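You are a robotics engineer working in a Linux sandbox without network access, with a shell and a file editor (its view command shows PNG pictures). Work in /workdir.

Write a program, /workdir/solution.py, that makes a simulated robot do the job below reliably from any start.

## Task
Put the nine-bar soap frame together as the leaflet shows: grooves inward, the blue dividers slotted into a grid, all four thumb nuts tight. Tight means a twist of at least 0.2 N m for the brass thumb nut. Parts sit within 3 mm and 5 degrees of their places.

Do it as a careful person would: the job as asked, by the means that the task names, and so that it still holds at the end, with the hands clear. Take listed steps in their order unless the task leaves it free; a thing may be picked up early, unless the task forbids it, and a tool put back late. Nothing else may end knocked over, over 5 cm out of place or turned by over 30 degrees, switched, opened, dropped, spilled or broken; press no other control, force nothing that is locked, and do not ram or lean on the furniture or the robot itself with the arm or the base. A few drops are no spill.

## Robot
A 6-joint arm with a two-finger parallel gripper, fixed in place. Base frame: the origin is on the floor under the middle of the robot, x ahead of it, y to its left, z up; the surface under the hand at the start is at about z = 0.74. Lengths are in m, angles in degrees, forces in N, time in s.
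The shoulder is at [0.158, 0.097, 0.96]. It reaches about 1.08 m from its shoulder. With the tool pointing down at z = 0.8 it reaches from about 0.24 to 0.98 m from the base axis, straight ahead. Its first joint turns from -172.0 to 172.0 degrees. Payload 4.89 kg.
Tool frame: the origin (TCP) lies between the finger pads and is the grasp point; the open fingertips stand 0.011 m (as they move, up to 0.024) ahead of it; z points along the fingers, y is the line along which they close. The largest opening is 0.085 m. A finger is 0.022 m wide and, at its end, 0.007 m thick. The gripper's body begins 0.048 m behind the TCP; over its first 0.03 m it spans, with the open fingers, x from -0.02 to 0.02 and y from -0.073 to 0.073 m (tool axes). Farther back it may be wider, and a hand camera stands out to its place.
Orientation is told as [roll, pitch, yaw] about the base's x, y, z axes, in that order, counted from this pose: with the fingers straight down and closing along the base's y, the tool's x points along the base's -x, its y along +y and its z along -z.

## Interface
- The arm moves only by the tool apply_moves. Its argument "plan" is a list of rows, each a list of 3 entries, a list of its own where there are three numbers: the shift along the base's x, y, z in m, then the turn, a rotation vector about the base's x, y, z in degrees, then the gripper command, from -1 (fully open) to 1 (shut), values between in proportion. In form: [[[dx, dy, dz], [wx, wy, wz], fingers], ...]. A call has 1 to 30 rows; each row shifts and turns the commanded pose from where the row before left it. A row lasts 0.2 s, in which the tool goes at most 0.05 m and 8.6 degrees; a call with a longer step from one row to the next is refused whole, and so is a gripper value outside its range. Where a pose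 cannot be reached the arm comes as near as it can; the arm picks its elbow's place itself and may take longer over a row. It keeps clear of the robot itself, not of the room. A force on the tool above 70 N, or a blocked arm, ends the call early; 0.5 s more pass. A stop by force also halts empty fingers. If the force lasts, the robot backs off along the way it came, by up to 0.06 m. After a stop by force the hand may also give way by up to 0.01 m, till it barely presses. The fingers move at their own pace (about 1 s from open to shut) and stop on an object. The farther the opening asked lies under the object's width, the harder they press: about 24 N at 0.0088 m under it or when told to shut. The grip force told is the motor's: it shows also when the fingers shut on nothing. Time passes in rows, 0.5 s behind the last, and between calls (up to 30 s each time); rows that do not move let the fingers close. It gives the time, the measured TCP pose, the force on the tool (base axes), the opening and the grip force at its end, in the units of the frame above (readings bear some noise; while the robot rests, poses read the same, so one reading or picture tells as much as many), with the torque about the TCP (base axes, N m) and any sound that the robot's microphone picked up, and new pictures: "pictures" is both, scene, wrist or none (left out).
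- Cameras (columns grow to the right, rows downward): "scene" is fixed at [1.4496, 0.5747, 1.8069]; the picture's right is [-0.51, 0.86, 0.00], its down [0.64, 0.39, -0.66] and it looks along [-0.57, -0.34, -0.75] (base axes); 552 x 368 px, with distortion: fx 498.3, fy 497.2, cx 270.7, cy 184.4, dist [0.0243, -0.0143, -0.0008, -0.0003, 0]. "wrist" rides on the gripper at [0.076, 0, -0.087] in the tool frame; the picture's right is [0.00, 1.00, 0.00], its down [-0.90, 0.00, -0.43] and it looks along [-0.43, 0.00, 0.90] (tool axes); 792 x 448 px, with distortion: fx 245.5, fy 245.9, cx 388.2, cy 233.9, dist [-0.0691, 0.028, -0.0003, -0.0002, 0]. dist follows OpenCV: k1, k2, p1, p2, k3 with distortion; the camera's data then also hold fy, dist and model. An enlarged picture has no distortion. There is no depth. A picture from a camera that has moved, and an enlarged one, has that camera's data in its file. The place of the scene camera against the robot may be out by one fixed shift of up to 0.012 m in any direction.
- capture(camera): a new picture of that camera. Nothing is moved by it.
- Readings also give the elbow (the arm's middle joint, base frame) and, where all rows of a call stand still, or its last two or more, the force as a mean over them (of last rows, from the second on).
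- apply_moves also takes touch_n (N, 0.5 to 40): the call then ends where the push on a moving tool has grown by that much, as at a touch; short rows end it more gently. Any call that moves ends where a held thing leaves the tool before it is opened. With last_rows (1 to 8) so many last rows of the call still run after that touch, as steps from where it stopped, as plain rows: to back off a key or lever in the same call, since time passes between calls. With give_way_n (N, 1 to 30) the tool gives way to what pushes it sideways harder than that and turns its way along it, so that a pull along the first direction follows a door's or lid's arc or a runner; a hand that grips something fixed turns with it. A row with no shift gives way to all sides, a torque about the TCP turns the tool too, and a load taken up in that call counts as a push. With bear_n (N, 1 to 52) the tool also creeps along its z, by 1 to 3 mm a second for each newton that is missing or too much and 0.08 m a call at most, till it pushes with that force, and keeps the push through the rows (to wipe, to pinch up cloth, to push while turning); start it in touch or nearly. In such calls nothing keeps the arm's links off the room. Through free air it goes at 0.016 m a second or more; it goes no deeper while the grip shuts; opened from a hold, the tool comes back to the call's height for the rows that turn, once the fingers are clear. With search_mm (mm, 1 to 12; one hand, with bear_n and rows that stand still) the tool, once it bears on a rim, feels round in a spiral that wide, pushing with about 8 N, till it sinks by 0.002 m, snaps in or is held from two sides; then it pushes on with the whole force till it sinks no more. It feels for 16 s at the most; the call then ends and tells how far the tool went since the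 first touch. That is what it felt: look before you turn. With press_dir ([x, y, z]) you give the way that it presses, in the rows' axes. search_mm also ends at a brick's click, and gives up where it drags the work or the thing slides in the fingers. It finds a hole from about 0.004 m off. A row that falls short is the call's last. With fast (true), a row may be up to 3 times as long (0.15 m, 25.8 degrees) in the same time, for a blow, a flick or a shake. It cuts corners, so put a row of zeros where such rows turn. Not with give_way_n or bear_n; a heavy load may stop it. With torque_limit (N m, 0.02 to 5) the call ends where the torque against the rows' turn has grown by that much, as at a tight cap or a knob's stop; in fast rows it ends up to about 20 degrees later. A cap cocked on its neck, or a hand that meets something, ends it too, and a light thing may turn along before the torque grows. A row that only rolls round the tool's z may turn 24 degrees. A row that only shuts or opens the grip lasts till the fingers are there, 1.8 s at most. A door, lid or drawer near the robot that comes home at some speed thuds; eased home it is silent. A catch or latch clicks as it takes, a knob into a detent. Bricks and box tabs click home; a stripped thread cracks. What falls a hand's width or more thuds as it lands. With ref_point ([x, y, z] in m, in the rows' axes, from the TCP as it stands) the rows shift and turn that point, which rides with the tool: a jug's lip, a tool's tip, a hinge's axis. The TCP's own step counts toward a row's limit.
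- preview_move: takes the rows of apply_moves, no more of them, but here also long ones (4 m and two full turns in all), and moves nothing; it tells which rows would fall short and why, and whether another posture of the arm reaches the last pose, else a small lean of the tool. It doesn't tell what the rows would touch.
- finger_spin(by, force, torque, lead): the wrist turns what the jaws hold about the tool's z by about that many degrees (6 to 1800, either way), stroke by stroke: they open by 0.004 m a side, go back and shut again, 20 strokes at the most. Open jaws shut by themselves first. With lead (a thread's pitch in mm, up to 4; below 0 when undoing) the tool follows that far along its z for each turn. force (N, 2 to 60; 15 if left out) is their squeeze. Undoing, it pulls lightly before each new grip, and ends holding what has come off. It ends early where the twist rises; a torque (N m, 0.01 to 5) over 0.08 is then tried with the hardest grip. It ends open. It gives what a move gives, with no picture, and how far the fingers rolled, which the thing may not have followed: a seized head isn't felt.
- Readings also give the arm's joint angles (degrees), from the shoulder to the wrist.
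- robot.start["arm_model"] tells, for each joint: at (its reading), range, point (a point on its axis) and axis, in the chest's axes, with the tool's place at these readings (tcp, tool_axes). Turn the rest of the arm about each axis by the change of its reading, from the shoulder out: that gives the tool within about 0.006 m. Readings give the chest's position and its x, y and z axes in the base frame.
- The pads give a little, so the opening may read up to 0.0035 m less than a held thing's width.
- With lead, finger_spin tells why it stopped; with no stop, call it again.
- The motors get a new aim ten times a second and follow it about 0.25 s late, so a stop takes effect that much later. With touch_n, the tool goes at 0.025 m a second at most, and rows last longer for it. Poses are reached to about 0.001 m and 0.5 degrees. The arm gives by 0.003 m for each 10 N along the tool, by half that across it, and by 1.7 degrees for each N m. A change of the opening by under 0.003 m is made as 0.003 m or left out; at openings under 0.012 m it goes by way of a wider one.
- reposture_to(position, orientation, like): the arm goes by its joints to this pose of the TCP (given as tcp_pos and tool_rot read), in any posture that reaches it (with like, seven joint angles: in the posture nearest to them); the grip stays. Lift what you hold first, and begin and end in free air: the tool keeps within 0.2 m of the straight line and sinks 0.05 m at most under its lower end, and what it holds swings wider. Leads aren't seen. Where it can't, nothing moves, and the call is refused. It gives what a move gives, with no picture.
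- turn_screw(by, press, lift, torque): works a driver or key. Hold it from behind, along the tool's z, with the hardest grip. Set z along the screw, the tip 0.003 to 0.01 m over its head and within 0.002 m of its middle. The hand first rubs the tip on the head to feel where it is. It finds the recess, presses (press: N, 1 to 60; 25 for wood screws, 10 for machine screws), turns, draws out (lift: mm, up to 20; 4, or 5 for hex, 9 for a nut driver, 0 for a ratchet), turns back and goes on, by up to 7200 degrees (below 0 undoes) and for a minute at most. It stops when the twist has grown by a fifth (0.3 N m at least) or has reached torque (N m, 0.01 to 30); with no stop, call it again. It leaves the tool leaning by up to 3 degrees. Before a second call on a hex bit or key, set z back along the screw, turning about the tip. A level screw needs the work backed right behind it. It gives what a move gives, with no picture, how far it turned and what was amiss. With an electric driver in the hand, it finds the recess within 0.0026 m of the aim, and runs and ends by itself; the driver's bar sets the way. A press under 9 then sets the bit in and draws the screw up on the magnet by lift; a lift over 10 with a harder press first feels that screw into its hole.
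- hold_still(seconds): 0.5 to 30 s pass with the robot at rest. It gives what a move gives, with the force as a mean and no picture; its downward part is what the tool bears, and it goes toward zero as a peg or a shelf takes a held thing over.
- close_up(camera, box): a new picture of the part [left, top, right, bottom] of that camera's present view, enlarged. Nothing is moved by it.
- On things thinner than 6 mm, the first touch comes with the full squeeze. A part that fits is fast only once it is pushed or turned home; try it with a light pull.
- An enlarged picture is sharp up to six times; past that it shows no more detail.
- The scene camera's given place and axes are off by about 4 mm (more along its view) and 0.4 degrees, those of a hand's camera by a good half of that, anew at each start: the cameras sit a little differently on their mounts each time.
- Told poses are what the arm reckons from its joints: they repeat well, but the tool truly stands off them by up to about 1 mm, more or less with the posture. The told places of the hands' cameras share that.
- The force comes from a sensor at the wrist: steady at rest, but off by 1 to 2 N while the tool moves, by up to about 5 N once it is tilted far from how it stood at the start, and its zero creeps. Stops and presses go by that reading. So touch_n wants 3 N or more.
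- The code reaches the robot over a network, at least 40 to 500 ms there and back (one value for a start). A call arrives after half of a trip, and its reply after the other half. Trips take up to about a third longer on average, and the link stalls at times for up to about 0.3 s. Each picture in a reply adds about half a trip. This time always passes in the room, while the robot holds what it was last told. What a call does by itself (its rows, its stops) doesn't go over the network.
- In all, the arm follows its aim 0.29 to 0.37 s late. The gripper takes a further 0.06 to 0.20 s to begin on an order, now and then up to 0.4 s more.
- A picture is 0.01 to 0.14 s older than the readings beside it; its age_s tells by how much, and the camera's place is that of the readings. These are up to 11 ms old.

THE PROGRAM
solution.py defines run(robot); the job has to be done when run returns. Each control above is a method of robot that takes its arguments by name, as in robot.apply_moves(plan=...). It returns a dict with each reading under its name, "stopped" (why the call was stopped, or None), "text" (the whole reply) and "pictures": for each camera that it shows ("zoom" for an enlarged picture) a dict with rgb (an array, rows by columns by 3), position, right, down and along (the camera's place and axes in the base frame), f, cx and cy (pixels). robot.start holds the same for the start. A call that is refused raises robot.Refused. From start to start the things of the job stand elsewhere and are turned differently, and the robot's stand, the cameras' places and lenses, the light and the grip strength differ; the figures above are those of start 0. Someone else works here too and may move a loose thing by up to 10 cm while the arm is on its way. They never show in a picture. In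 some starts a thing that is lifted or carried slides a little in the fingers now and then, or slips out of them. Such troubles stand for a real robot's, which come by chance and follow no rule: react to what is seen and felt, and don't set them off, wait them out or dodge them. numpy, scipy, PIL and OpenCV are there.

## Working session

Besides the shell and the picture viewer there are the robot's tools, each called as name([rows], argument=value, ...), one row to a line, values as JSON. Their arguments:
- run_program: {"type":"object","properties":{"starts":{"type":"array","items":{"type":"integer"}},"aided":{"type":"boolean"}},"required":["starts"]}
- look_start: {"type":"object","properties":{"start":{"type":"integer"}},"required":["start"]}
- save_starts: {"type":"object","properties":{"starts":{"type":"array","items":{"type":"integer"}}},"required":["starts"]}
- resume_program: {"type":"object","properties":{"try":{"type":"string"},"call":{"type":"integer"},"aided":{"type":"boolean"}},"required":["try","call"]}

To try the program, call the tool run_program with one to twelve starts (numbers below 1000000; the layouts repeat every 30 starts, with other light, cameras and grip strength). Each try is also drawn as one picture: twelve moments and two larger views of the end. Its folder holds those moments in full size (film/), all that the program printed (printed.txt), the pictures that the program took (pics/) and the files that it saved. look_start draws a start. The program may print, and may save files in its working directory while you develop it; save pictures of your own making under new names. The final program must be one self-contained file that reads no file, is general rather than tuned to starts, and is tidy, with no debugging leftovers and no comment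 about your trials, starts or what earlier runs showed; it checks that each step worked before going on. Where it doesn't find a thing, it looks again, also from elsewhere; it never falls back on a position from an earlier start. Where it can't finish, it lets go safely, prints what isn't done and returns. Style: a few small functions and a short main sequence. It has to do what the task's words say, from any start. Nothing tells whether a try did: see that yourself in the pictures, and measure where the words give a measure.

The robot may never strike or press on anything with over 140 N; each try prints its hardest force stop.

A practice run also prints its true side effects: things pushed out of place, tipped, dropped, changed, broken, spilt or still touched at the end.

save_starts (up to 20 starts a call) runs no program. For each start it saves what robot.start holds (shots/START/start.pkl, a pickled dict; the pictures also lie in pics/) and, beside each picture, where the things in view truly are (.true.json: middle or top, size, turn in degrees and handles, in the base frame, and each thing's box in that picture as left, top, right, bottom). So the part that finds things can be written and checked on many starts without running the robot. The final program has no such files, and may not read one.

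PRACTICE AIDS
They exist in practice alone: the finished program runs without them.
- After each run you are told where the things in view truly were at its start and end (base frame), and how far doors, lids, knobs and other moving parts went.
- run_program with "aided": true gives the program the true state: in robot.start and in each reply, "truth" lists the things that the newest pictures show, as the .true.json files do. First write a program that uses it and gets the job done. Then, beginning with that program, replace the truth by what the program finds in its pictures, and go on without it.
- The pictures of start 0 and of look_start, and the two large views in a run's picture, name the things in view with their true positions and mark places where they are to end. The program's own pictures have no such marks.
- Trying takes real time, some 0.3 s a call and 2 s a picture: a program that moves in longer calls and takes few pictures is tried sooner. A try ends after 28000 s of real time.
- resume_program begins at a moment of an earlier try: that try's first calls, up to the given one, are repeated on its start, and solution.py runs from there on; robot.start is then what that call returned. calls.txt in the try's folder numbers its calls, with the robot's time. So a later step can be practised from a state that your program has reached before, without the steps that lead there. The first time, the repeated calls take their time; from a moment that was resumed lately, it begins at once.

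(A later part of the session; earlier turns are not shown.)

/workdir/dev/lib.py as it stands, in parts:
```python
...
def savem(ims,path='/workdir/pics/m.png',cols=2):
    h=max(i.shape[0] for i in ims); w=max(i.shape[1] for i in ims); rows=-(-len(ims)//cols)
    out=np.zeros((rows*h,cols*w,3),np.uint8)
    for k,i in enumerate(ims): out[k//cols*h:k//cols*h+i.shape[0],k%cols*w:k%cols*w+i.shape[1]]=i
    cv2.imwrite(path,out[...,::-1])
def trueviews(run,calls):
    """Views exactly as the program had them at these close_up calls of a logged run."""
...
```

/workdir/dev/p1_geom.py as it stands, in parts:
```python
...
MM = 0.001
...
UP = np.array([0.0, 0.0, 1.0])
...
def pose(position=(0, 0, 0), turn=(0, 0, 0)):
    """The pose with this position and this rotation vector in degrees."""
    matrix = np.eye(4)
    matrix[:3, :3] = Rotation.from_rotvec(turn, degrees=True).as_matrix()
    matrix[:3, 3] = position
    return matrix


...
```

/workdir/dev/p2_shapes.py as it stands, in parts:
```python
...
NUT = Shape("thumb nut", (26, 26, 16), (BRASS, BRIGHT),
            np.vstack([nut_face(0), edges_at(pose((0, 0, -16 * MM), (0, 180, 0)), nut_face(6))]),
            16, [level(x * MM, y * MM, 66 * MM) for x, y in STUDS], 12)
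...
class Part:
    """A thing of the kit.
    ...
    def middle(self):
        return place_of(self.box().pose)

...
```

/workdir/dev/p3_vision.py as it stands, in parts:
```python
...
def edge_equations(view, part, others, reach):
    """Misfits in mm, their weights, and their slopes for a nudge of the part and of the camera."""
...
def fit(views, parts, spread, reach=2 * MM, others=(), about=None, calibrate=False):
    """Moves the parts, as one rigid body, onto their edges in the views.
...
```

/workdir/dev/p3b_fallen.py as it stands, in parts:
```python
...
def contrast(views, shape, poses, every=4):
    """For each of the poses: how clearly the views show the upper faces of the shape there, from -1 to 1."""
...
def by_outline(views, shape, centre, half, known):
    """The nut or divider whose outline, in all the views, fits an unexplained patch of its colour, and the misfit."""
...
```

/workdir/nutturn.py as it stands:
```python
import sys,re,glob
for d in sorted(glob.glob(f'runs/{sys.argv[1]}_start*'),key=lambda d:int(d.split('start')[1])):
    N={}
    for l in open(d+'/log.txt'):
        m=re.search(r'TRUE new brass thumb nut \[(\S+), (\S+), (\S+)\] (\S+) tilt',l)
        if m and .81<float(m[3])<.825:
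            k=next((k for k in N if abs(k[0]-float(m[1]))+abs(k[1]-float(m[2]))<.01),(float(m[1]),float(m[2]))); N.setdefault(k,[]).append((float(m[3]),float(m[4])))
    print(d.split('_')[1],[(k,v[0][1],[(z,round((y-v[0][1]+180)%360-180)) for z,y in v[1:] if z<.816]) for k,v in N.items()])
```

View /workdir/runs/031_start66/film.png

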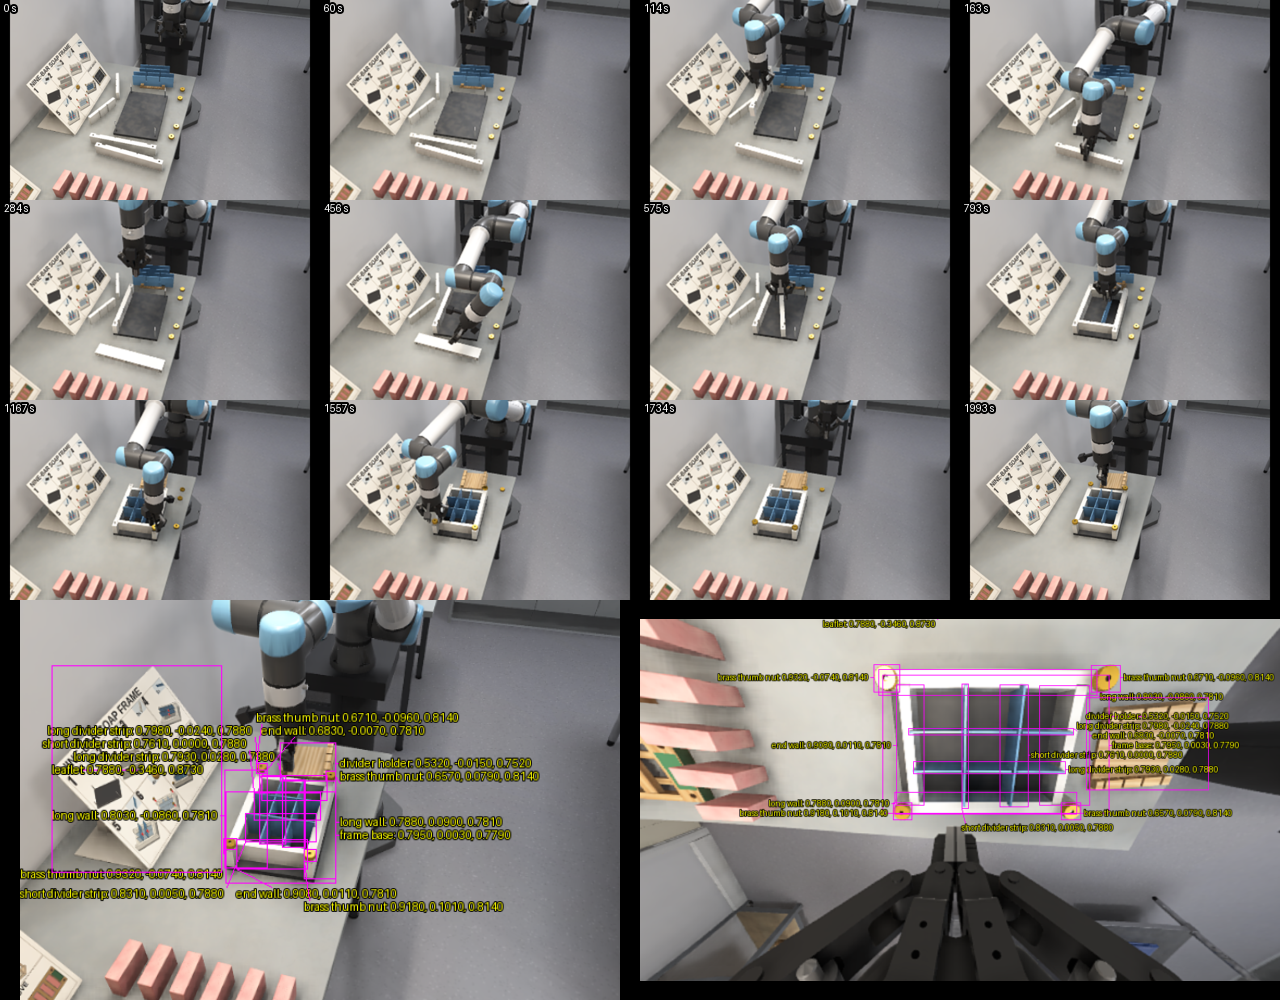

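```bash
cd /workdir; for s in 63 65 67 70; do echo "== $s"; grep "TROUBLE\|STOP\|SOUND\|drag\|found\|moved\|set down\|holder\|stray" runs/031_start$s/log.txt | cut -c1-200; done; echo; sed -n 182,206p runs/031_start71/log.txt | cut -c1-200; python3 nutturn.py 031 2>&1 | tail -15
```

```text
== 63
[60] set down long wall 1 [741.59  47.12 781.71] [-0.   -0.   15.01]
[174] STOP stopped in row 9: the held thing left the tool; the commanded pose is now the measured one [0.5145, 0.0987, 0.8705] 0.0
[174] TROUBLE the long divider is no longer in the hand
[186] stray long divider 1.73 (array([0.52, 0.11, 0.78]), array([ 0.1 , -0.11, 84.06]))
[192] stray long divider 2.03 (array([0.52, 0.11, 0.78]), array([-0.66, -0.51, 83.98]))
[192] found long divider [517.39 113.07 780.64] [-0.66 -0.51 83.98] 
[192] holder [0.95 0.41 0.52 0.36 0.5 ] [500.9 115.2 748. ] yaw 84.26
== 65
[58] set down long wall 1 [755.65 -97.76 780.99] [  -0.01    0.01 -166.27]
[104] set down end wall 1 [755.87 -97.81 781.79] [ 0.01  0.   13.78]
[141] set down end wall 1 [755.77 -98.15 781.17] [ 0.02  0.01 13.73]
[365] TROUBLE the thumb nut is no longer where it was seen
[377] stray nut [0.36 0.37]
[377] stray nut [0.44 0.52]
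[383] stray nut [0.31 0.32]
[383] stray nut [0. 0.]
[383] stray nut [0.52 0.67]
[383] stray nut [0. 0.]
[389] stray nut [0.28 0.26]
[389] stray nut [0. 0.]
[389] stray nut [0.34 0.2 ]
[389] stray nut [0.39 0.29]
[395] stray nut [0.21 0.17]
[395] stray nut [0. 0.]
[401] stray nut [1.   0.81]
[407] stray nut [1. 1.]
[407] found thumb nut [641.02  70.96 748.  ] [  0. 180.  -0.] 
[407] holder [0.87 0.87 0.53 0.44 0.49] [497.2 -97.  748. ] yaw 90.02
[444] set down thumb nut 150 [563.7   49.41 756.4 ] [-90.73 -52.38 -90.73]
[454] stray nut [0.33 0.38]
[454] stray nut [0.63 0.37]
[460] stray nut [0.28 0.51]
[460] stray nut [0.33 0.28]
[466] stray nut [0.34 0.4 ]
[466] stray nut [0.45 0.5 ]
[472] stray nut [0.29 0.32]
[472] stray nut [0. 0.]
[478] stray nut [0.41 0.3 ]
[478] stray nut [0.36 0.36]
[484] stray nut [0.36 0.47]
[484] stray nut [0. 0.]
[490] stray nut [0.35 0.39]
[490] stray nut [0.54 0.59]
[502] stray nut [0.43 0.48]
[502] stray nut [0. 0.]
[508] stray nut [0.48 0.48]
[508] stray nut [0. 0.]
[508] found thumb nut [562.51  50.1  754.87] [ 79.21 -37.63  -7.47] 
[517] set down thumb nut 42 [563.7   49.41 751.  ] [ -0.  -0. -90.]
== 67
[40] set down long wall 1 [817.56  56.22 781.08] [ 0.01 -0.01 25.78]
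[86] set down long wall 1 [817.46  57.23 782.05] [   0.01    0.01 -154.35]
[350] TROUBLE the thumb nut is no longer where it was seen
[362] stray nut [0.99 0.95]
[368] stray nut [1. 1.]
[368] found thumb nut [460.1   65.37 748.  ] [ -0. 180.  -0.] 
[368] holder [0.76 0.76 0.43 0.36 0.34] [544.2 -43.6 748. ] yaw 98.91
[413] set down thumb nut 154 [606.96 185.35 756.4 ] [-90.73 -52.38 -90.73]
[423] stray nut [0.32 0.3 ]
[423] stray nut [0. 0.]
[429] stray nut [0.41 0.39]
[429] stray nut [0. 0.]
[429] found thumb nut [604.98 188.38 754.75] [ 89.16 -18.07 -30.41] 
[437] set down thumb nut 38 [606.96 185.35 748.  ] [ -0.  -0. -90.]
[451] STOP stopped in row 9: the held thing left the tool; the commanded pose is now the measured one [0.7311, 0.2047, 0.8155] 0.0
[451] TROUBLE the arm was stopped on its way: stopped in row 9: the held thing left the tool; the commanded pose is now the measured one
[463] stray nut [0.81 0.93]
[469] stray nut [0.77 1.  ]
[469] found thumb nut [731.66 234.5  748.  ] [  -0. -180.   -0.] 
[469] holder [0.78 0.78 0.41 0.33 0.35] [544.2 -43.7 748. ] yaw 98.98
[476] TROUBLE the thumb nut is no longer where it was seen
[488] stray nut [0.82 0.96]
[494] stray nut [0.76 1.  ]
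[494] found thumb nut [731.42 234.5  748.  ] [  -0. -180.   -0.] 
[494] holder [0.79 0.8  0.41 0.34 0.35] [544.4 -43.7 748. ] yaw 99.00
[501] set down thumb nut 179 [606.96 185.35 759.4 ] [-90.73 -52.38 -90.73]
[511] stray nut [0.83 1.  ]
[517] stray nut [0.74 1.  ]
[517] found thumb nut [619.54 205.22 748.  ] [  -0. -180.    0.] 
[525] set down thumb nut 168 [606.96 185.35 756.4 ] [-90.73 -52.38 -90.73]
[535] stray nut [0.39 0.42]
[535] stray nut [0. 0.]
[541] stray nut [0.3  0.41]
[541] stray nut [0. 0.]
[541] found thumb nut [611.24 183.2  755.11] [ -7.55 103.69  84.91] 
[550] set down thumb nut 43 [606.96 185.35 751.  ] [ 0.  0. 30.]
== 70
[81] STOP stopped in row 7: the held thing left the tool; the commanded pose is now the measured one [0.8101, 0.4027, 0.8443] 0.0
[81] TROUBLE the end wall is no longer in the hand
[93] stray end wall 1.86 (array([0.81, 0.4 , 0.77]), array([ -0.59,  -1.49, 129.13]))
[99] stray end wall 1.87 (array([0.81, 0.4 , 0.77]), array([  0.  ,  -0.1 , 129.11]))
[99] found end wall [809.08 402.1  765.  ] [  0.    -0.   129.11] 
[99] holder [0.97 0.5  0.97 0.   0.28] [806.3 100.3 748. ] yaw 47.75
[136] set down end wall 0 [652.73 290.26 780.8 ] [  0.01  -0.02 -61.07]

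[238] approach thumb nut (0, 0, 0) room 9 cost 1 1.0 [820.7 117.1 756. ] yaw -0.00 [ 0.09  1.08 -0.  ] -0.0 w 26
[239] settle 0 [-0.52 -0.21  0.25  0.2   0.    0.2 ]
[241] approach thumb nut (0, 0, 0) room 9 cost 1 1.0 [820.7 117.  756. ] yaw 0.00 [-0.01 -0.06  0.  ] 0.0 w 26
[242]   closed 0.0261 26.0 [0.4, 0.6, 0.5] [-0.09, 0.05, 0.02]
[243]   lifted 0.0261 None [0.1, 0.4, -1.1] [-0.04, 0.01, 0.01]
[244] grip 1.0 [-0.01 -0.23 -0.04 -0.02 -0.    0.  ] now [ 0.35 -0.23  9.54] width 26.1
[246] STOP stopped in row 10: the held thing left the tool; the commanded pose is now the measured one [0.8561, 0.0424, 0.8597] 0.0
[246] TROUBLE the arm was stopped on its way: stopped in row 10: the held thing left the tool; the commanded pose is now the measured one
[252] frame [0.96 0.8 ] [-0.09 -0.11  0.14  0.01 -0.   -0.  ]
[252]     long wall [ 0.04  0.11 -0.01] [ 0.65 -0.35  0.06 -0.08]
[252]     long wall [ 0.01 -0.05  0.02] [-0.53 -0.21  0.05 -0.01]
[252]     end wall [-0.12 -0.05  0.02] [-0.34 -0.74 -0.04 -0.11]
[252]     end wall [-0.15  0.04  0.02] [ 0.09  0.98 -0.05  0.09]
[252]     long divider [0.13 0.06 0.  ] [ 1.52  0.13 -0.02 -0.04]
[252]     long divider [ 0.07  0.62 -0.16] [-1.37  0.35 -0.01 -0.2 ]
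[252]     short divider [-0.02  0.05 -0.01] [ 0.28  1.06 -0.01 -0.01]
[252]     short divider [-0.09  0.12 -0.03] [ 0.17 -0.63 -0.01  0.13]
[258] outline 41 [   4.06    4.22   22.48   74.25  -44.45 -111.09]
[258] stray nut [0.58 0.58]
[258] stray nut [0. 0.]
[264] outline 85 [  1.83  -0.49  17.94   9.25 -39.04 -60.35]
[264] stray nut [0.51 0.52]
[264] stray nut [1.   0.47]
[264] found thumb nut [782.46  -1.32 767.22] [  9.25 -39.04 -60.35] 
[264] holder [0.87 0.87 0.54 0.44 0.49] [474.4 -79.8 748. ] yaw 94.57
start60 []
start61 []
start62 []
start63 []
start64 []
start65 []
start66 []
start67 []
start68 []
start69 []
start70 []
start71 []
```

View /workdir/runs/031_start71/film.png

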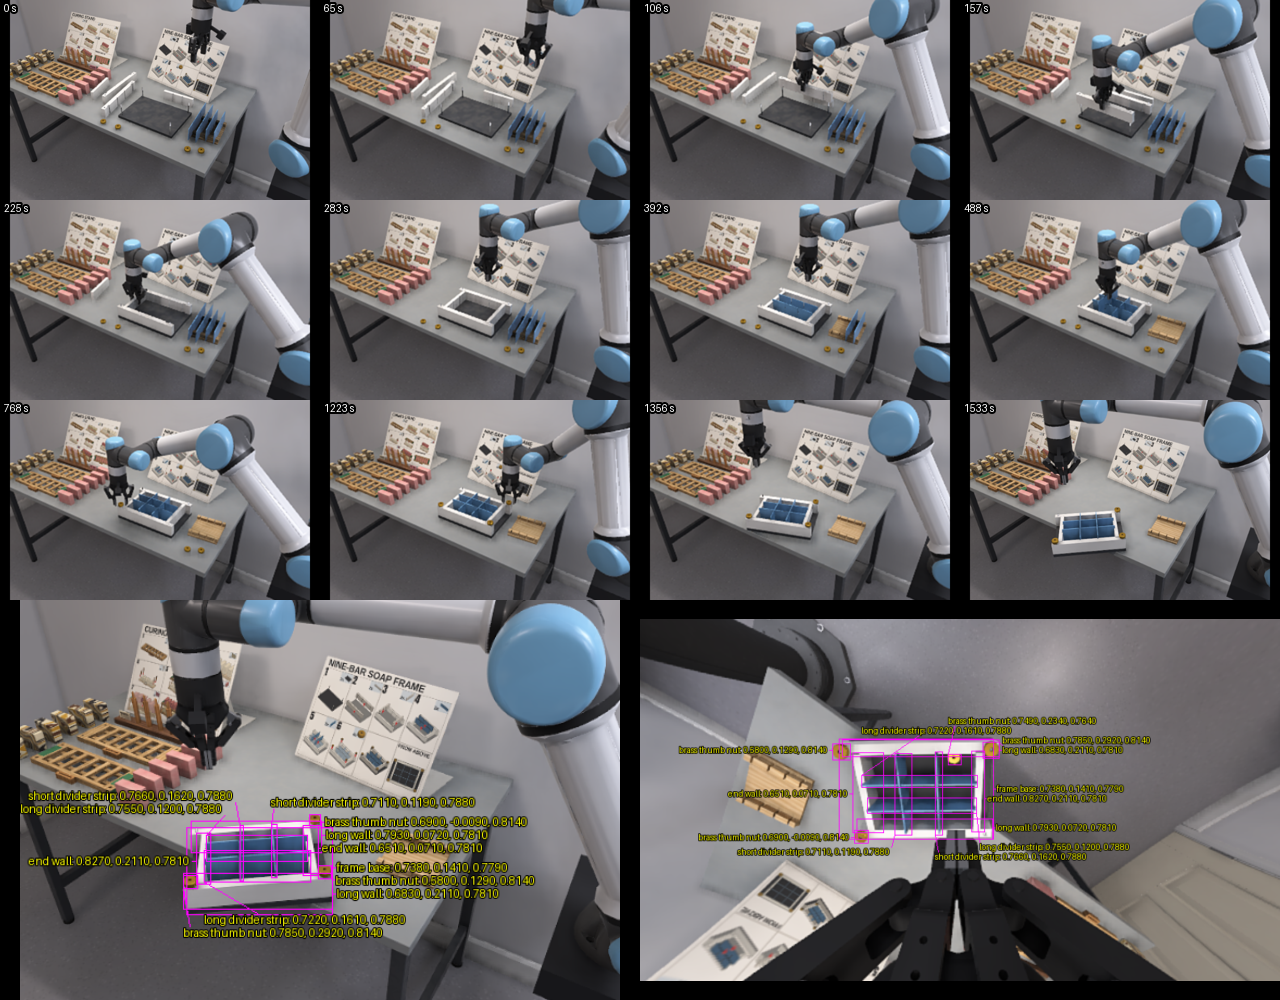

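```bash
cd /workdir; sed -n '/^\[36[0-9]\]/p' runs/031_start65/log.txt | cut -c1-200 | head -8; grep "^\[34[5-9]\]\|^\[350\]" runs/031_start67/log.txt | cut -c1-200;  grep "^\[47[0-6]\]" runs/031_start67/log.txt | cut -c1-200; cat pic_at.py
```

```text
[360] approach thumb nut (0, 0, 0) room 9 cost 1 1.0 [563.3  49.1 756. ] yaw 0.00 [-0.37 -0.35 -0.  ] 0.0 w 26
[361] settle 0 [ 0.45 -0.09  0.25 -0.   -0.2  -0.18]
[363] approach thumb nut (0, 0, 0) room 9 cost 1 0.0 [562.6  47.8 756. ] yaw 0.00 [-0.77 -1.28 -0.  ] -0.0 w 26
[365] TROUBLE the thumb nut is no longer where it was seen
[345] approach thumb nut (0, 0, 0) room 9 cost 1 1.0 [527.4 100.6 756. ] yaw 0.00 [ 0.53 -0.79 -0.  ] 0.0 w 26
[346] settle 0 [-0.32  0.02 -0.25  0.2   0.1  -0.1 ]
[348] approach thumb nut (0, 0, 0) room 9 cost 1 0.0 [527.4 100.6 756. ] yaw 0.00 [0. 0. 0.] 0.0 w 26
[350] TROUBLE the thumb nut is no longer where it was seen
[471] approach thumb nut (0, 0, -45) room 9 cost 145 0.86 [731.9 234.2 740. ] yaw 180.00 [ 0.2  -0.27  0.  ] -0.0 w 26
[472] settle 0 [ 0.11  0.18 -0.41 -0.1  -0.    0.1 ]
[474] approach thumb nut (0, 0, -45) room 9 cost 145 0.15 [731.2 236.1 740. ] yaw 180.00 [-0.64  1.87 -0.  ] 0.0 w 26
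[476] TROUBLE the thumb nut is no longer where it was seen
import sys,glob
def pic_at(run,n):
    calls=[int(l.split()[0]) for l in open(f'/workdir/runs/{run}/calls.txt') if 'close_up' in l]
    fs=sorted(glob.glob(f'/workdir/runs/{run}/pics/*zoom.png'))
    k=min(i for i,c in enumerate(calls) if c>=n); return fs[k]
if __name__=='__main__':
    print(' '.join(pic_at('023_start'+a.split(':')[0] if '_' not in a else a.split(':')[0],int(a.split(':')[1])) for a in sys.argv[1:]))
```

save_starts(starts=[60,61,62,63,64,65,66,67,68,69,70,71])

```text
shots/60: start.pkl, pics/000_scene.true.json, pics/000_wrist.true.json
shots/61: start.pkl, pics/000_scene.true.json, pics/000_wrist.true.json
shots/62: start.pkl, pics/000_scene.true.json, pics/000_wrist.true.json
shots/63: start.pkl, pics/000_scene.true.json, pics/000_wrist.true.json
shots/64: start.pkl, pics/000_scene.true.json, pics/000_wrist.true.json
shots/65: start.pkl, pics/000_scene.true.json, pics/000_wrist.true.json
shots/66: start.pkl, pics/000_scene.true.json, pics/000_wrist.true.json
shots/67: start.pkl, pics/000_scene.true.json, pics/000_wrist.true.json
shots/68: start.pkl, pics/000_scene.true.json, pics/000_wrist.true.json
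shots/69: start.pkl, pics/000_scene.true.json, pics/000_wrist.true.json
shots/70: start.pkl, pics/000_scene.true.json, pics/000_wrist.true.json
shots/71: start.pkl, pics/000_scene.true.json, pics/000_wrist.true.json
```

```bash
cd /workdir/dev; cat > t22.py <<'EOF'
from lib import *
ims=[]
for run,cs in (('031_start65',[360,363,403,405,407]),('031_start67',[345,348,364,366,368]),('031_start67',[465,467,469,471,474])):
    for v in trueviews(run,cs):
        im=v.image.astype(np.uint8); ims.append(cv2.resize(im,(396,int(396*im.shape[0]/im.shape[1]))))
savem(ims,'/workdir/pics/m.png',cols=5); print(len(ims))
EOF
python3 t22.py
```

```text
15
```

View /workdir/pics/m.png

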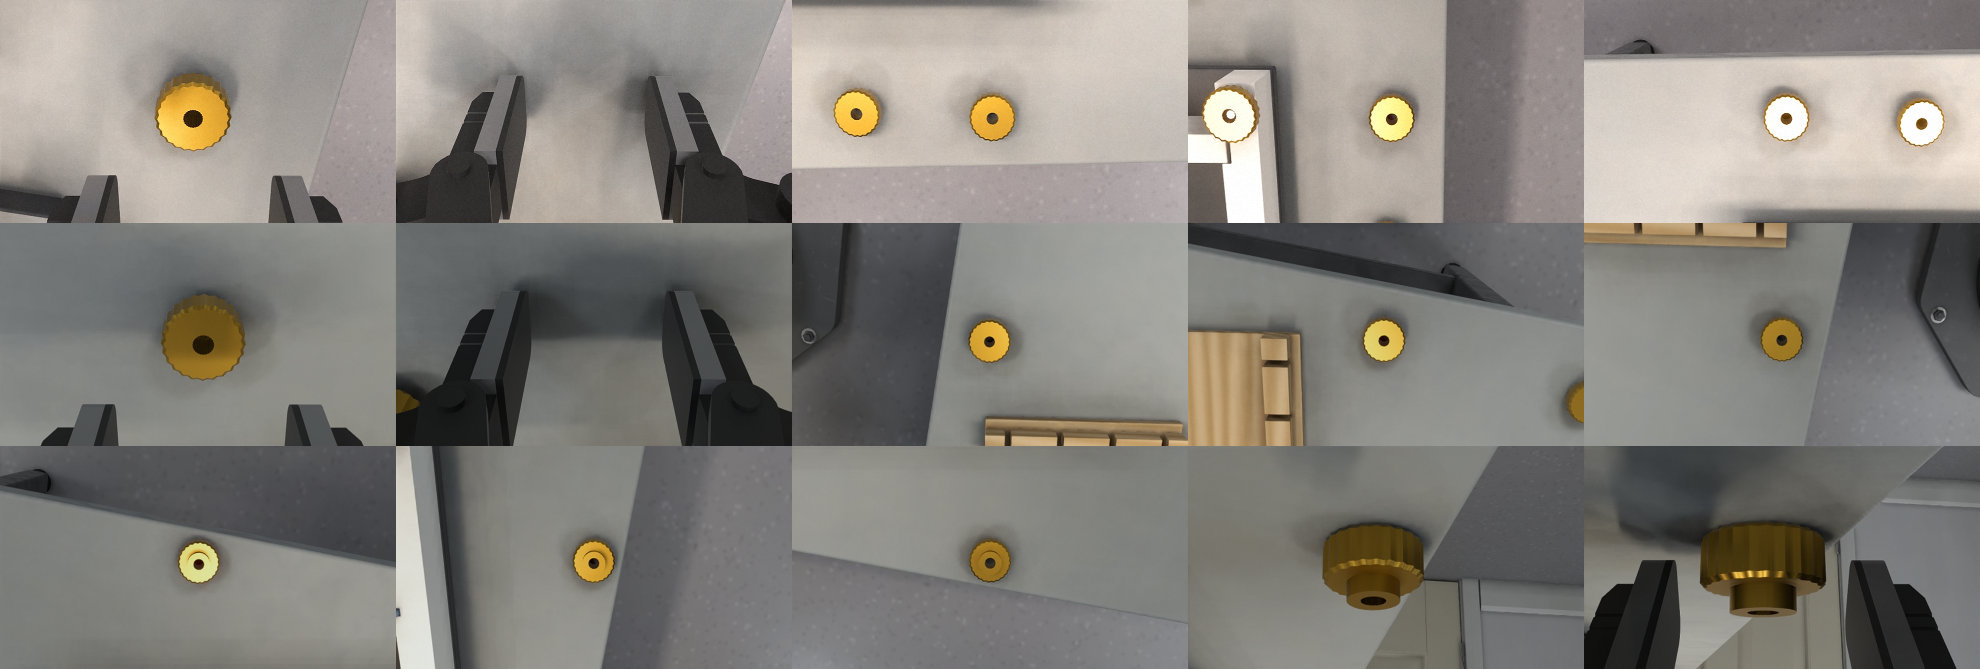

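```bash
cd /workdir/dev; cat drops.py | head -60; cat > t23.py <<'EOF'
from lib import *; import lib
lib.note=lambda *a:None
for run,cs,c,truth in (('031_start65',[403,405,407],(.641,.071),'up'),('031_start67',[364,366,368],(.460,.065),'up'),('031_start67',[465,467,469],(.7316,.2345),'down'),('031_start67',[490,492,494],(.7316,.2345),'down'),('031_start67',[513,515,517],(.6195,.2052),'down'),('031_start66',[476,478,480],(.570,.149),'up'),('031_start71',[382,384,386],(.7837,.0005),'up')):
    views=trueviews(run,cs); outlined,misfit=by_outline(views,NUT,np.array([*c,.75]),.02,[])
    print(run,cs,truth,'outline',outlined.middle()/MM,np.round(outlined.pose[2,:3],1),round(misfit))
    for start in (pose(outlined.middle() + 8 * MM * UP), outlined.pose):
        ways = [Part(NUT, start), Part(NUT, start @ pose((0, 0, -10 * MM), (0, 180, 0)))]
        for way in ways:
            m=fit(views, [way], (5, 5, 5, 0.01, 0.01, 0.01), 5 * MM)
            e=[edge_equations(v,way,[],.5*MM) for v in views]; w=np.concatenate([x[1] for x in e])
            print('   ',m,way.middle()/MM,np.round(way.pose[2,:3],1),'fine %.2f'%w.mean(),len(w),'contrast %.2f'%contrast(views,NUT,way.pose[None],1)[0])
EOF
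python3 t23.py
```

```text
from lib import *
import pickle
HOLDER=Shape('divider holder',(140,132,24),(),None,24)
def holder_parts(T): return [Part(s,level(*T[:2,3],TABLE_Z,yaw_of(T))@pose((a*MM,0,s.rest*MM))) for s,a in ((HOLDER_FLOOR,0),(HOLDER_RAIL,-56),(HOLDER_RAIL,56))]
SH={s.name:s for s in (*KIT,BASE,LEAFLET,HOLDER)}
def unpack(d):
    v=View.__new__(View); v.image=d['image'].astype(np.float32); v.told=d['told']; v.mount=d['mount']; v.focal=d['focal']; v.centre=d['centre']; v.lens=np.zeros(5); v.blockers=[Box(*b) for b in d['blockers']]; return v
def mk(ps): return [Part(SH[n],p,seat=None if s is None else SH[n].seats[s]) for n,p,s in ps]
def drop(key,run='024'):
    s,k=key.split(':'); d=pickle.load(open(f'/workdir/runs/{run}_start{s}/drop{k}.pkl','rb'))
    for n in ('wide','near','close'): d[n]=[unpack(x) for x in d[n]]
    for n in ('frame','loose','leaflet','holder'): d[n]=mk(d[n])
    d['holder']=holder_parts(d['holder'][0].pose) if d['holder'] else []
    d['shape']=SH[d['shape']]; d['key']=key; return d
def keys(run='024'): return sorted((re.sub(r'.*start(\d+)/drop(\d+).pkl',r'\1:\2',f) for f in glob.glob(f'/workdir/runs/{run}_start*/drop*.pkl')),key=lambda k:[int(x) for x in k.split(':')])
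def label(im,t):
    im=np.ascontiguousarray(im.astype(np.uint8)); cv2.putText(im,t,(3,16),0,.55,(255,0,0),2); return im
def fitin(im,w,h):
    s=min(w/im.shape[1],h/im.shape[0]); return cv2.resize(im,None,fx=s,fy=s,interpolation=cv2.INTER_AREA)
if __name__=='__main__':
    ims={True:[],False:[]}
    for k in keys():
        d=drop(k); v=(d['close'] or d['wide'])[len(d['close'] or d['wide'])//2]
        ims[d['shape'] is NUT].append(label(fitin(v.image,330,250) if d['shape'] is not NUT else fitin(v.image,260,160),k))
    savem(ims[False],'/workdir/pics/m1.png',5); savem(ims[True],'/workdir/pics/m2.png',6)
031_start65 [403, 405, 407] up outline [641.06  70.98 749.47] [0. 0. 1.] 285
    [1.   0.99] [640.99  70.97 748.06] [-0.  0.  1.] fine 0.58 153 contrast 0.59
    [1. 1.] [641.03  70.97 750.4 ] [-0. -0. -1.] fine 0.52 153 contrast 0.58
    [1. 1.] [640.67  70.91 748.16] [0. 0. 1.] fine 0.61 151 contrast 0.59
    [1.   0.99] [640.77  70.89 750.46] [-0.  0. -1.] fine 0.48 151 contrast 0.58
031_start67 [364, 366, 368] up outline [459.98  65.46 756.52] [ 0.1  0.  -1. ] 22
    [1.   0.99] [460.1   65.44 748.02] [-0.  0.  1.] fine 0.60 150 contrast 0.91
    [1. 1.] [460.09  65.38 750.46] [-0. -0. -1.] fine 0.48 150 contrast 0.90
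    [0.88 0.96] [460.61  65.24 749.86] [ 0.1  0.  -1. ] fine 0.55 153 contrast 0.90
    [1. 1.] [460.79  65.26 748.24] [-0.1  0.   1. ] fine 0.56 153 contrast 0.91
031_start67 [465, 467, 469] down outline [731.53 234.71 751.24] [ 0.1  0.1 -1. ] 19
    [0.71 0.83] [731.75 234.52 741.76] [-0.  0.  1.] fine 0.35 150 contrast 0.89
    [1. 1.] [731.66 234.51 747.9 ] [ 0.  0. -1.] fine 0.67 150 contrast 0.89
    [0.67 0.87] [732.1  233.41 748.61] [ 0.1  0.1 -1. ] fine 0.53 162 contrast 0.88
    [0.84 0.81] [732.23 233.07 746.91] [-0.1  0.1  1. ] fine 0.44 162 contrast 0.88
031_start67 [490, 492, 494] down outline [731.66 233.9  745.62] [0.1 0.1 1. ] 16
    [0.71 0.81] [731.51 234.54 741.92] [-0.  0.  1.] fine 0.36 150 contrast 0.89
    [1. 1.] [731.42 234.5  748.23] [ 0.  0. -1.] fine 0.69 150 contrast 0.89
    [0.73 0.85] [732.12 233.21 747.02] [0.1 0.1 1. ] fine 0.44 156 contrast 0.88
    [0.73 0.86] [731.92 233.55 748.96] [-0.1  0.1 -1. ] fine 0.57 156 contrast 0.89
031_start67 [513, 515, 517] down outline [619.36 205.46 751.88] [-0.1  0.1 -1. ] 18
    [0.71 0.78] [619.57 205.22 741.95] [-0. -0.  1.] fine 0.39 150 contrast 0.90
    [1.   0.99] [619.53 205.22 748.25] [ 0. -0. -1.] fine 0.71 150 contrast 0.90
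    [0.77 0.88] [620.06 204.31 748.85] [-0.1  0.1 -1. ] fine 0.54 155 contrast 0.89
    [0.75 0.87] [620.32 204.12 746.76] [0.1 0.1 1. ] fine 0.40 155 contrast 0.89
031_start66 [476, 478, 480] up outline [570.96 148.91 750.54] [-0.   0.1  1. ] 14
    [1. 1.] [570.44 149.13 747.56] [-0.  0.  1.] fine 0.63 150 contrast 0.89
    [1. 1.] [570.39 149.17 750.42] [-0.  0. -1.] fine 0.53 150 contrast 0.89
    [0.95 0.99] [571.44 148.83 748.1 ] [-0.   0.1  1. ] fine 0.53 153 contrast 0.89
    [0.84 0.94] [571.4  148.77 749.21] [ 0.   0.1 -1. ] fine 0.58 153 contrast 0.89
031_start71 [382, 384, 386] up outline [783.75  -0.12 767.76] [0.1 0.1 1. ] 66
    [1.   0.98] [783.67   0.55 764.08] [-0.  0.  1.] fine 0.62 153 contrast 0.91
    [1.   0.98] [783.58   0.53 766.51] [-0.  0. -1.] fine 0.47 153 contrast 0.90
    [0.91 0.97] [783.66  -0.65 765.04] [0.1 0.1 1. ] fine 0.52 164 contrast 0.91
    [0.79 0.84] [783.82  -0.61 764.94] [-0.1  0.1 -1. ] fine 0.48 164 contrast 0.86
```

```bash
cd /workdir; awk '{n=substr($1,2)+0} n>=365 && n<=510' runs/031_start65/log.txt | grep -v "\]     \|settle" | cut -c1-150; cd dev; cat > t22.py <<'EOF'
from lib import *
ims=[]
for run,cs in (('031_start65',[373,375,377,379,381,383,385,387,389,391,393,395]),('031_start65',[450,452,454,456,458,460,462,464,466,504,506,508])):
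    for v in trueviews(run,cs):
        im=v.image.astype(np.uint8); ims.append(cv2.resize(im,(330,int(330*im.shape[0]/im.shape[1]))))
savem(ims,'/workdir/pics/m.png',cols=6); print(len(ims))
EOF
python3 t22.py
```

```text
[365] TROUBLE the thumb nut is no longer where it was seen
[371] frame [0.99 0.87] [-0.03 -0.6   0.64  0.    0.01  0.  ]
[377] outline 686 [ 34.5   52.34  -8.55 -29.66  37.44 112.56]
[377] stray nut [0.36 0.37]
[377] stray nut [0.44 0.52]
[383] outline 781 [  11.36   -6.31   -6.83  -38.39 -108.97 -103.7 ]
[383] stray nut [0.31 0.32]
[383] stray nut [0. 0.]
[383] outline 703 [ 26.01  50.45  -2.1  -95.98  15.94 -59.32]
[383] stray nut [0.52 0.67]
[383] stray nut [0. 0.]
[389] outline 841 [  38.53   -4.87  -14.57  -20.08 -142.7  -136.32]
[389] stray nut [0.28 0.26]
[389] stray nut [0. 0.]
[389] outline 690 [-77.47  55.49  -8.73   2.43   7.13 -84.17]
[389] stray nut [0.34 0.2 ]
[389] stray nut [0.39 0.29]
[395] outline 873 [-55.     6.63 -37.99  84.38 -41.64 -93.94]
[395] stray nut [0.21 0.17]
[395] stray nut [0. 0.]
[401] outline 14 [  -2.99   -4.82    7.12  -15.77 -197.54  -71.47]
[401] stray nut [1.   0.81]
[407] outline 286 [ -2.47  -2.34   7.42   2.42   1.71 132.18]
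[407] stray nut [1. 1.]
[407] found thumb nut [641.02  70.96 748.  ] [  0. 180.  -0.] 
[407] holder [0.87 0.87 0.53 0.44 0.49] [497.2 -97.  748. ] yaw 90.02
[409] approach thumb nut (0, 0, 0) room 9 cost 2 1.0 [718.8  67.  756. ] yaw -0.00 [-0.21  0.49 -0.  ] -0.0 w 26
[412] approach thumb nut (0, 0, 0) room 9 cost 2 1.0 [718.6  67.  756. ] yaw -0.00 [-0.2   0.04 -0.  ] 0.0 w 26
[413]   closed 0.0252 36.0 [-0.1, -0.2, 1.6] [0.01, -0.02, 0.0]
[414]   lifted 0.0252 None [0.0, -0.7, 0.5] [0.12, 0.0, -0.05]
[415] grip 1.0 [-0.03  0.22 -0.12  0.01 -0.   -0.  ] now [ 0.43  0.22 10.02] width 25.2
[418] frame [0.99 0.92] [ 0.17 -0.34  0.2   0.02  0.   -0.01]
[420] grip 1.0 [ 0.03 -0.02  0.05 -0.    0.    0.  ] now [0.46 0.23 9.96] width 25.2
[425]   descend 11.8 of 12.5 None [-0.5, -0.6, 3.4] [0.0, 0.07, 0.01] [ 0.    0.12 11.8   0.1   0.    0.1 ]
[429] on stud 1.0 [ 0.12 -0.24  5.27  0.07  0.15 -0.  ]
[431] spin 1130.0 7 None [0.8882, -0.0128, 0.8389] [0.3, -0.3, -165.2] 0.0384
[434] spin 1049.0 8 the twist at the wrist rose to the torque asked for [0.8882, -0.0124, 0.8348] [-0.5, -0.3, -33.9] 0.0384
[435] spin 41.0 2 the twist at the wrist rose to the torque asked for [0.8885, -0.0125, 0.8347] [-0.4, 0.0, -35.5] 0.0384
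[439] approach thumb nut (0, 0, -45) room 9 cost 145 0.69 [640.5  70.2 740. ] yaw 180.00 [-0.53 -0.75 -0.  ] -0.0 w 26
[442] approach thumb nut (0, 0, -45) room 9 cost 145 0.79 [639.9  69.8 740. ] yaw 180.00 [-0.61 -0.37 -0.  ] 0.0 w 26
[443]   closed 0.0252 35.9 [-1.1, 1.0, 5.2] [0.15, -0.64, 0.18]
[444]   lifted 0.0252 None [-1.0, 1.3, 4.0] [0.1, -0.54, 0.19]
[444] set down thumb nut 150 [563.7   49.41 756.4 ] [-90.73 -52.38 -90.73]
[446]   descend 21.4 of 30.0 stopped in row 25: [0.4, -1.5, -2.0] [0.32, 0.0, 0.08] [-15.2    0.66  15.06  -0.07   0.     0.07]
[446]   early -1.2
[454] outline 691 [ 31.88  56.58   5.68 191.15 -14.    -3.44]
[454] stray nut [0.33 0.38]
[454] stray nut [0.63 0.37]
[460] outline 689 [ 32.44 -56.6    9.57 153.32  -7.47 -39.72]
[460] stray nut [0.28 0.51]
[460] stray nut [0.33 0.28]
[466] outline 685 [-78.68  56.99   4.75 -35.35 -36.9  -68.37]
[466] stray nut [0.34 0.4 ]
[466] stray nut [0.45 0.5 ]
[472] outline 933 [  -9.34    5.54   41.47 -107.64  -12.54 -160.8 ]
[472] stray nut [0.29 0.32]
[472] stray nut [0. 0.]
[478] outline 690 [  10.88  -44.27  -11.34  -16.43  -25.99 -123.11]
[478] stray nut [0.41 0.3 ]
[478] stray nut [0.36 0.36]
[484] outline 706 [  1.2  -32.57   9.93  83.62 -25.18 105.39]
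[484] stray nut [0.36 0.47]
[484] stray nut [0. 0.]
[490] outline 673 [ 16.63  55.89  13.5  149.77  35.32  11.84]
[490] stray nut [0.35 0.39]
[490] stray nut [0.54 0.59]
[502] outline 479 [ 16.69  -2.53  15.59  96.95  48.69 -74.81]
[502] stray nut [0.43 0.48]
[502] stray nut [0. 0.]
[508] outline 31 [  0.4    3.17  12.87  79.21 -37.63  -7.47]
[508] stray nut [0.48 0.48]
[508] stray nut [0. 0.]
[508] found thumb nut [562.51  50.1  754.87] [ 79.21 -37.63  -7.47] 
[510] approach thumb nut (8, 0, 55) room 14 cost 32 1 [558.5  43.2 755.2] yaw -29.19 [0. 0. 0.] 0.0 w 26
24
```

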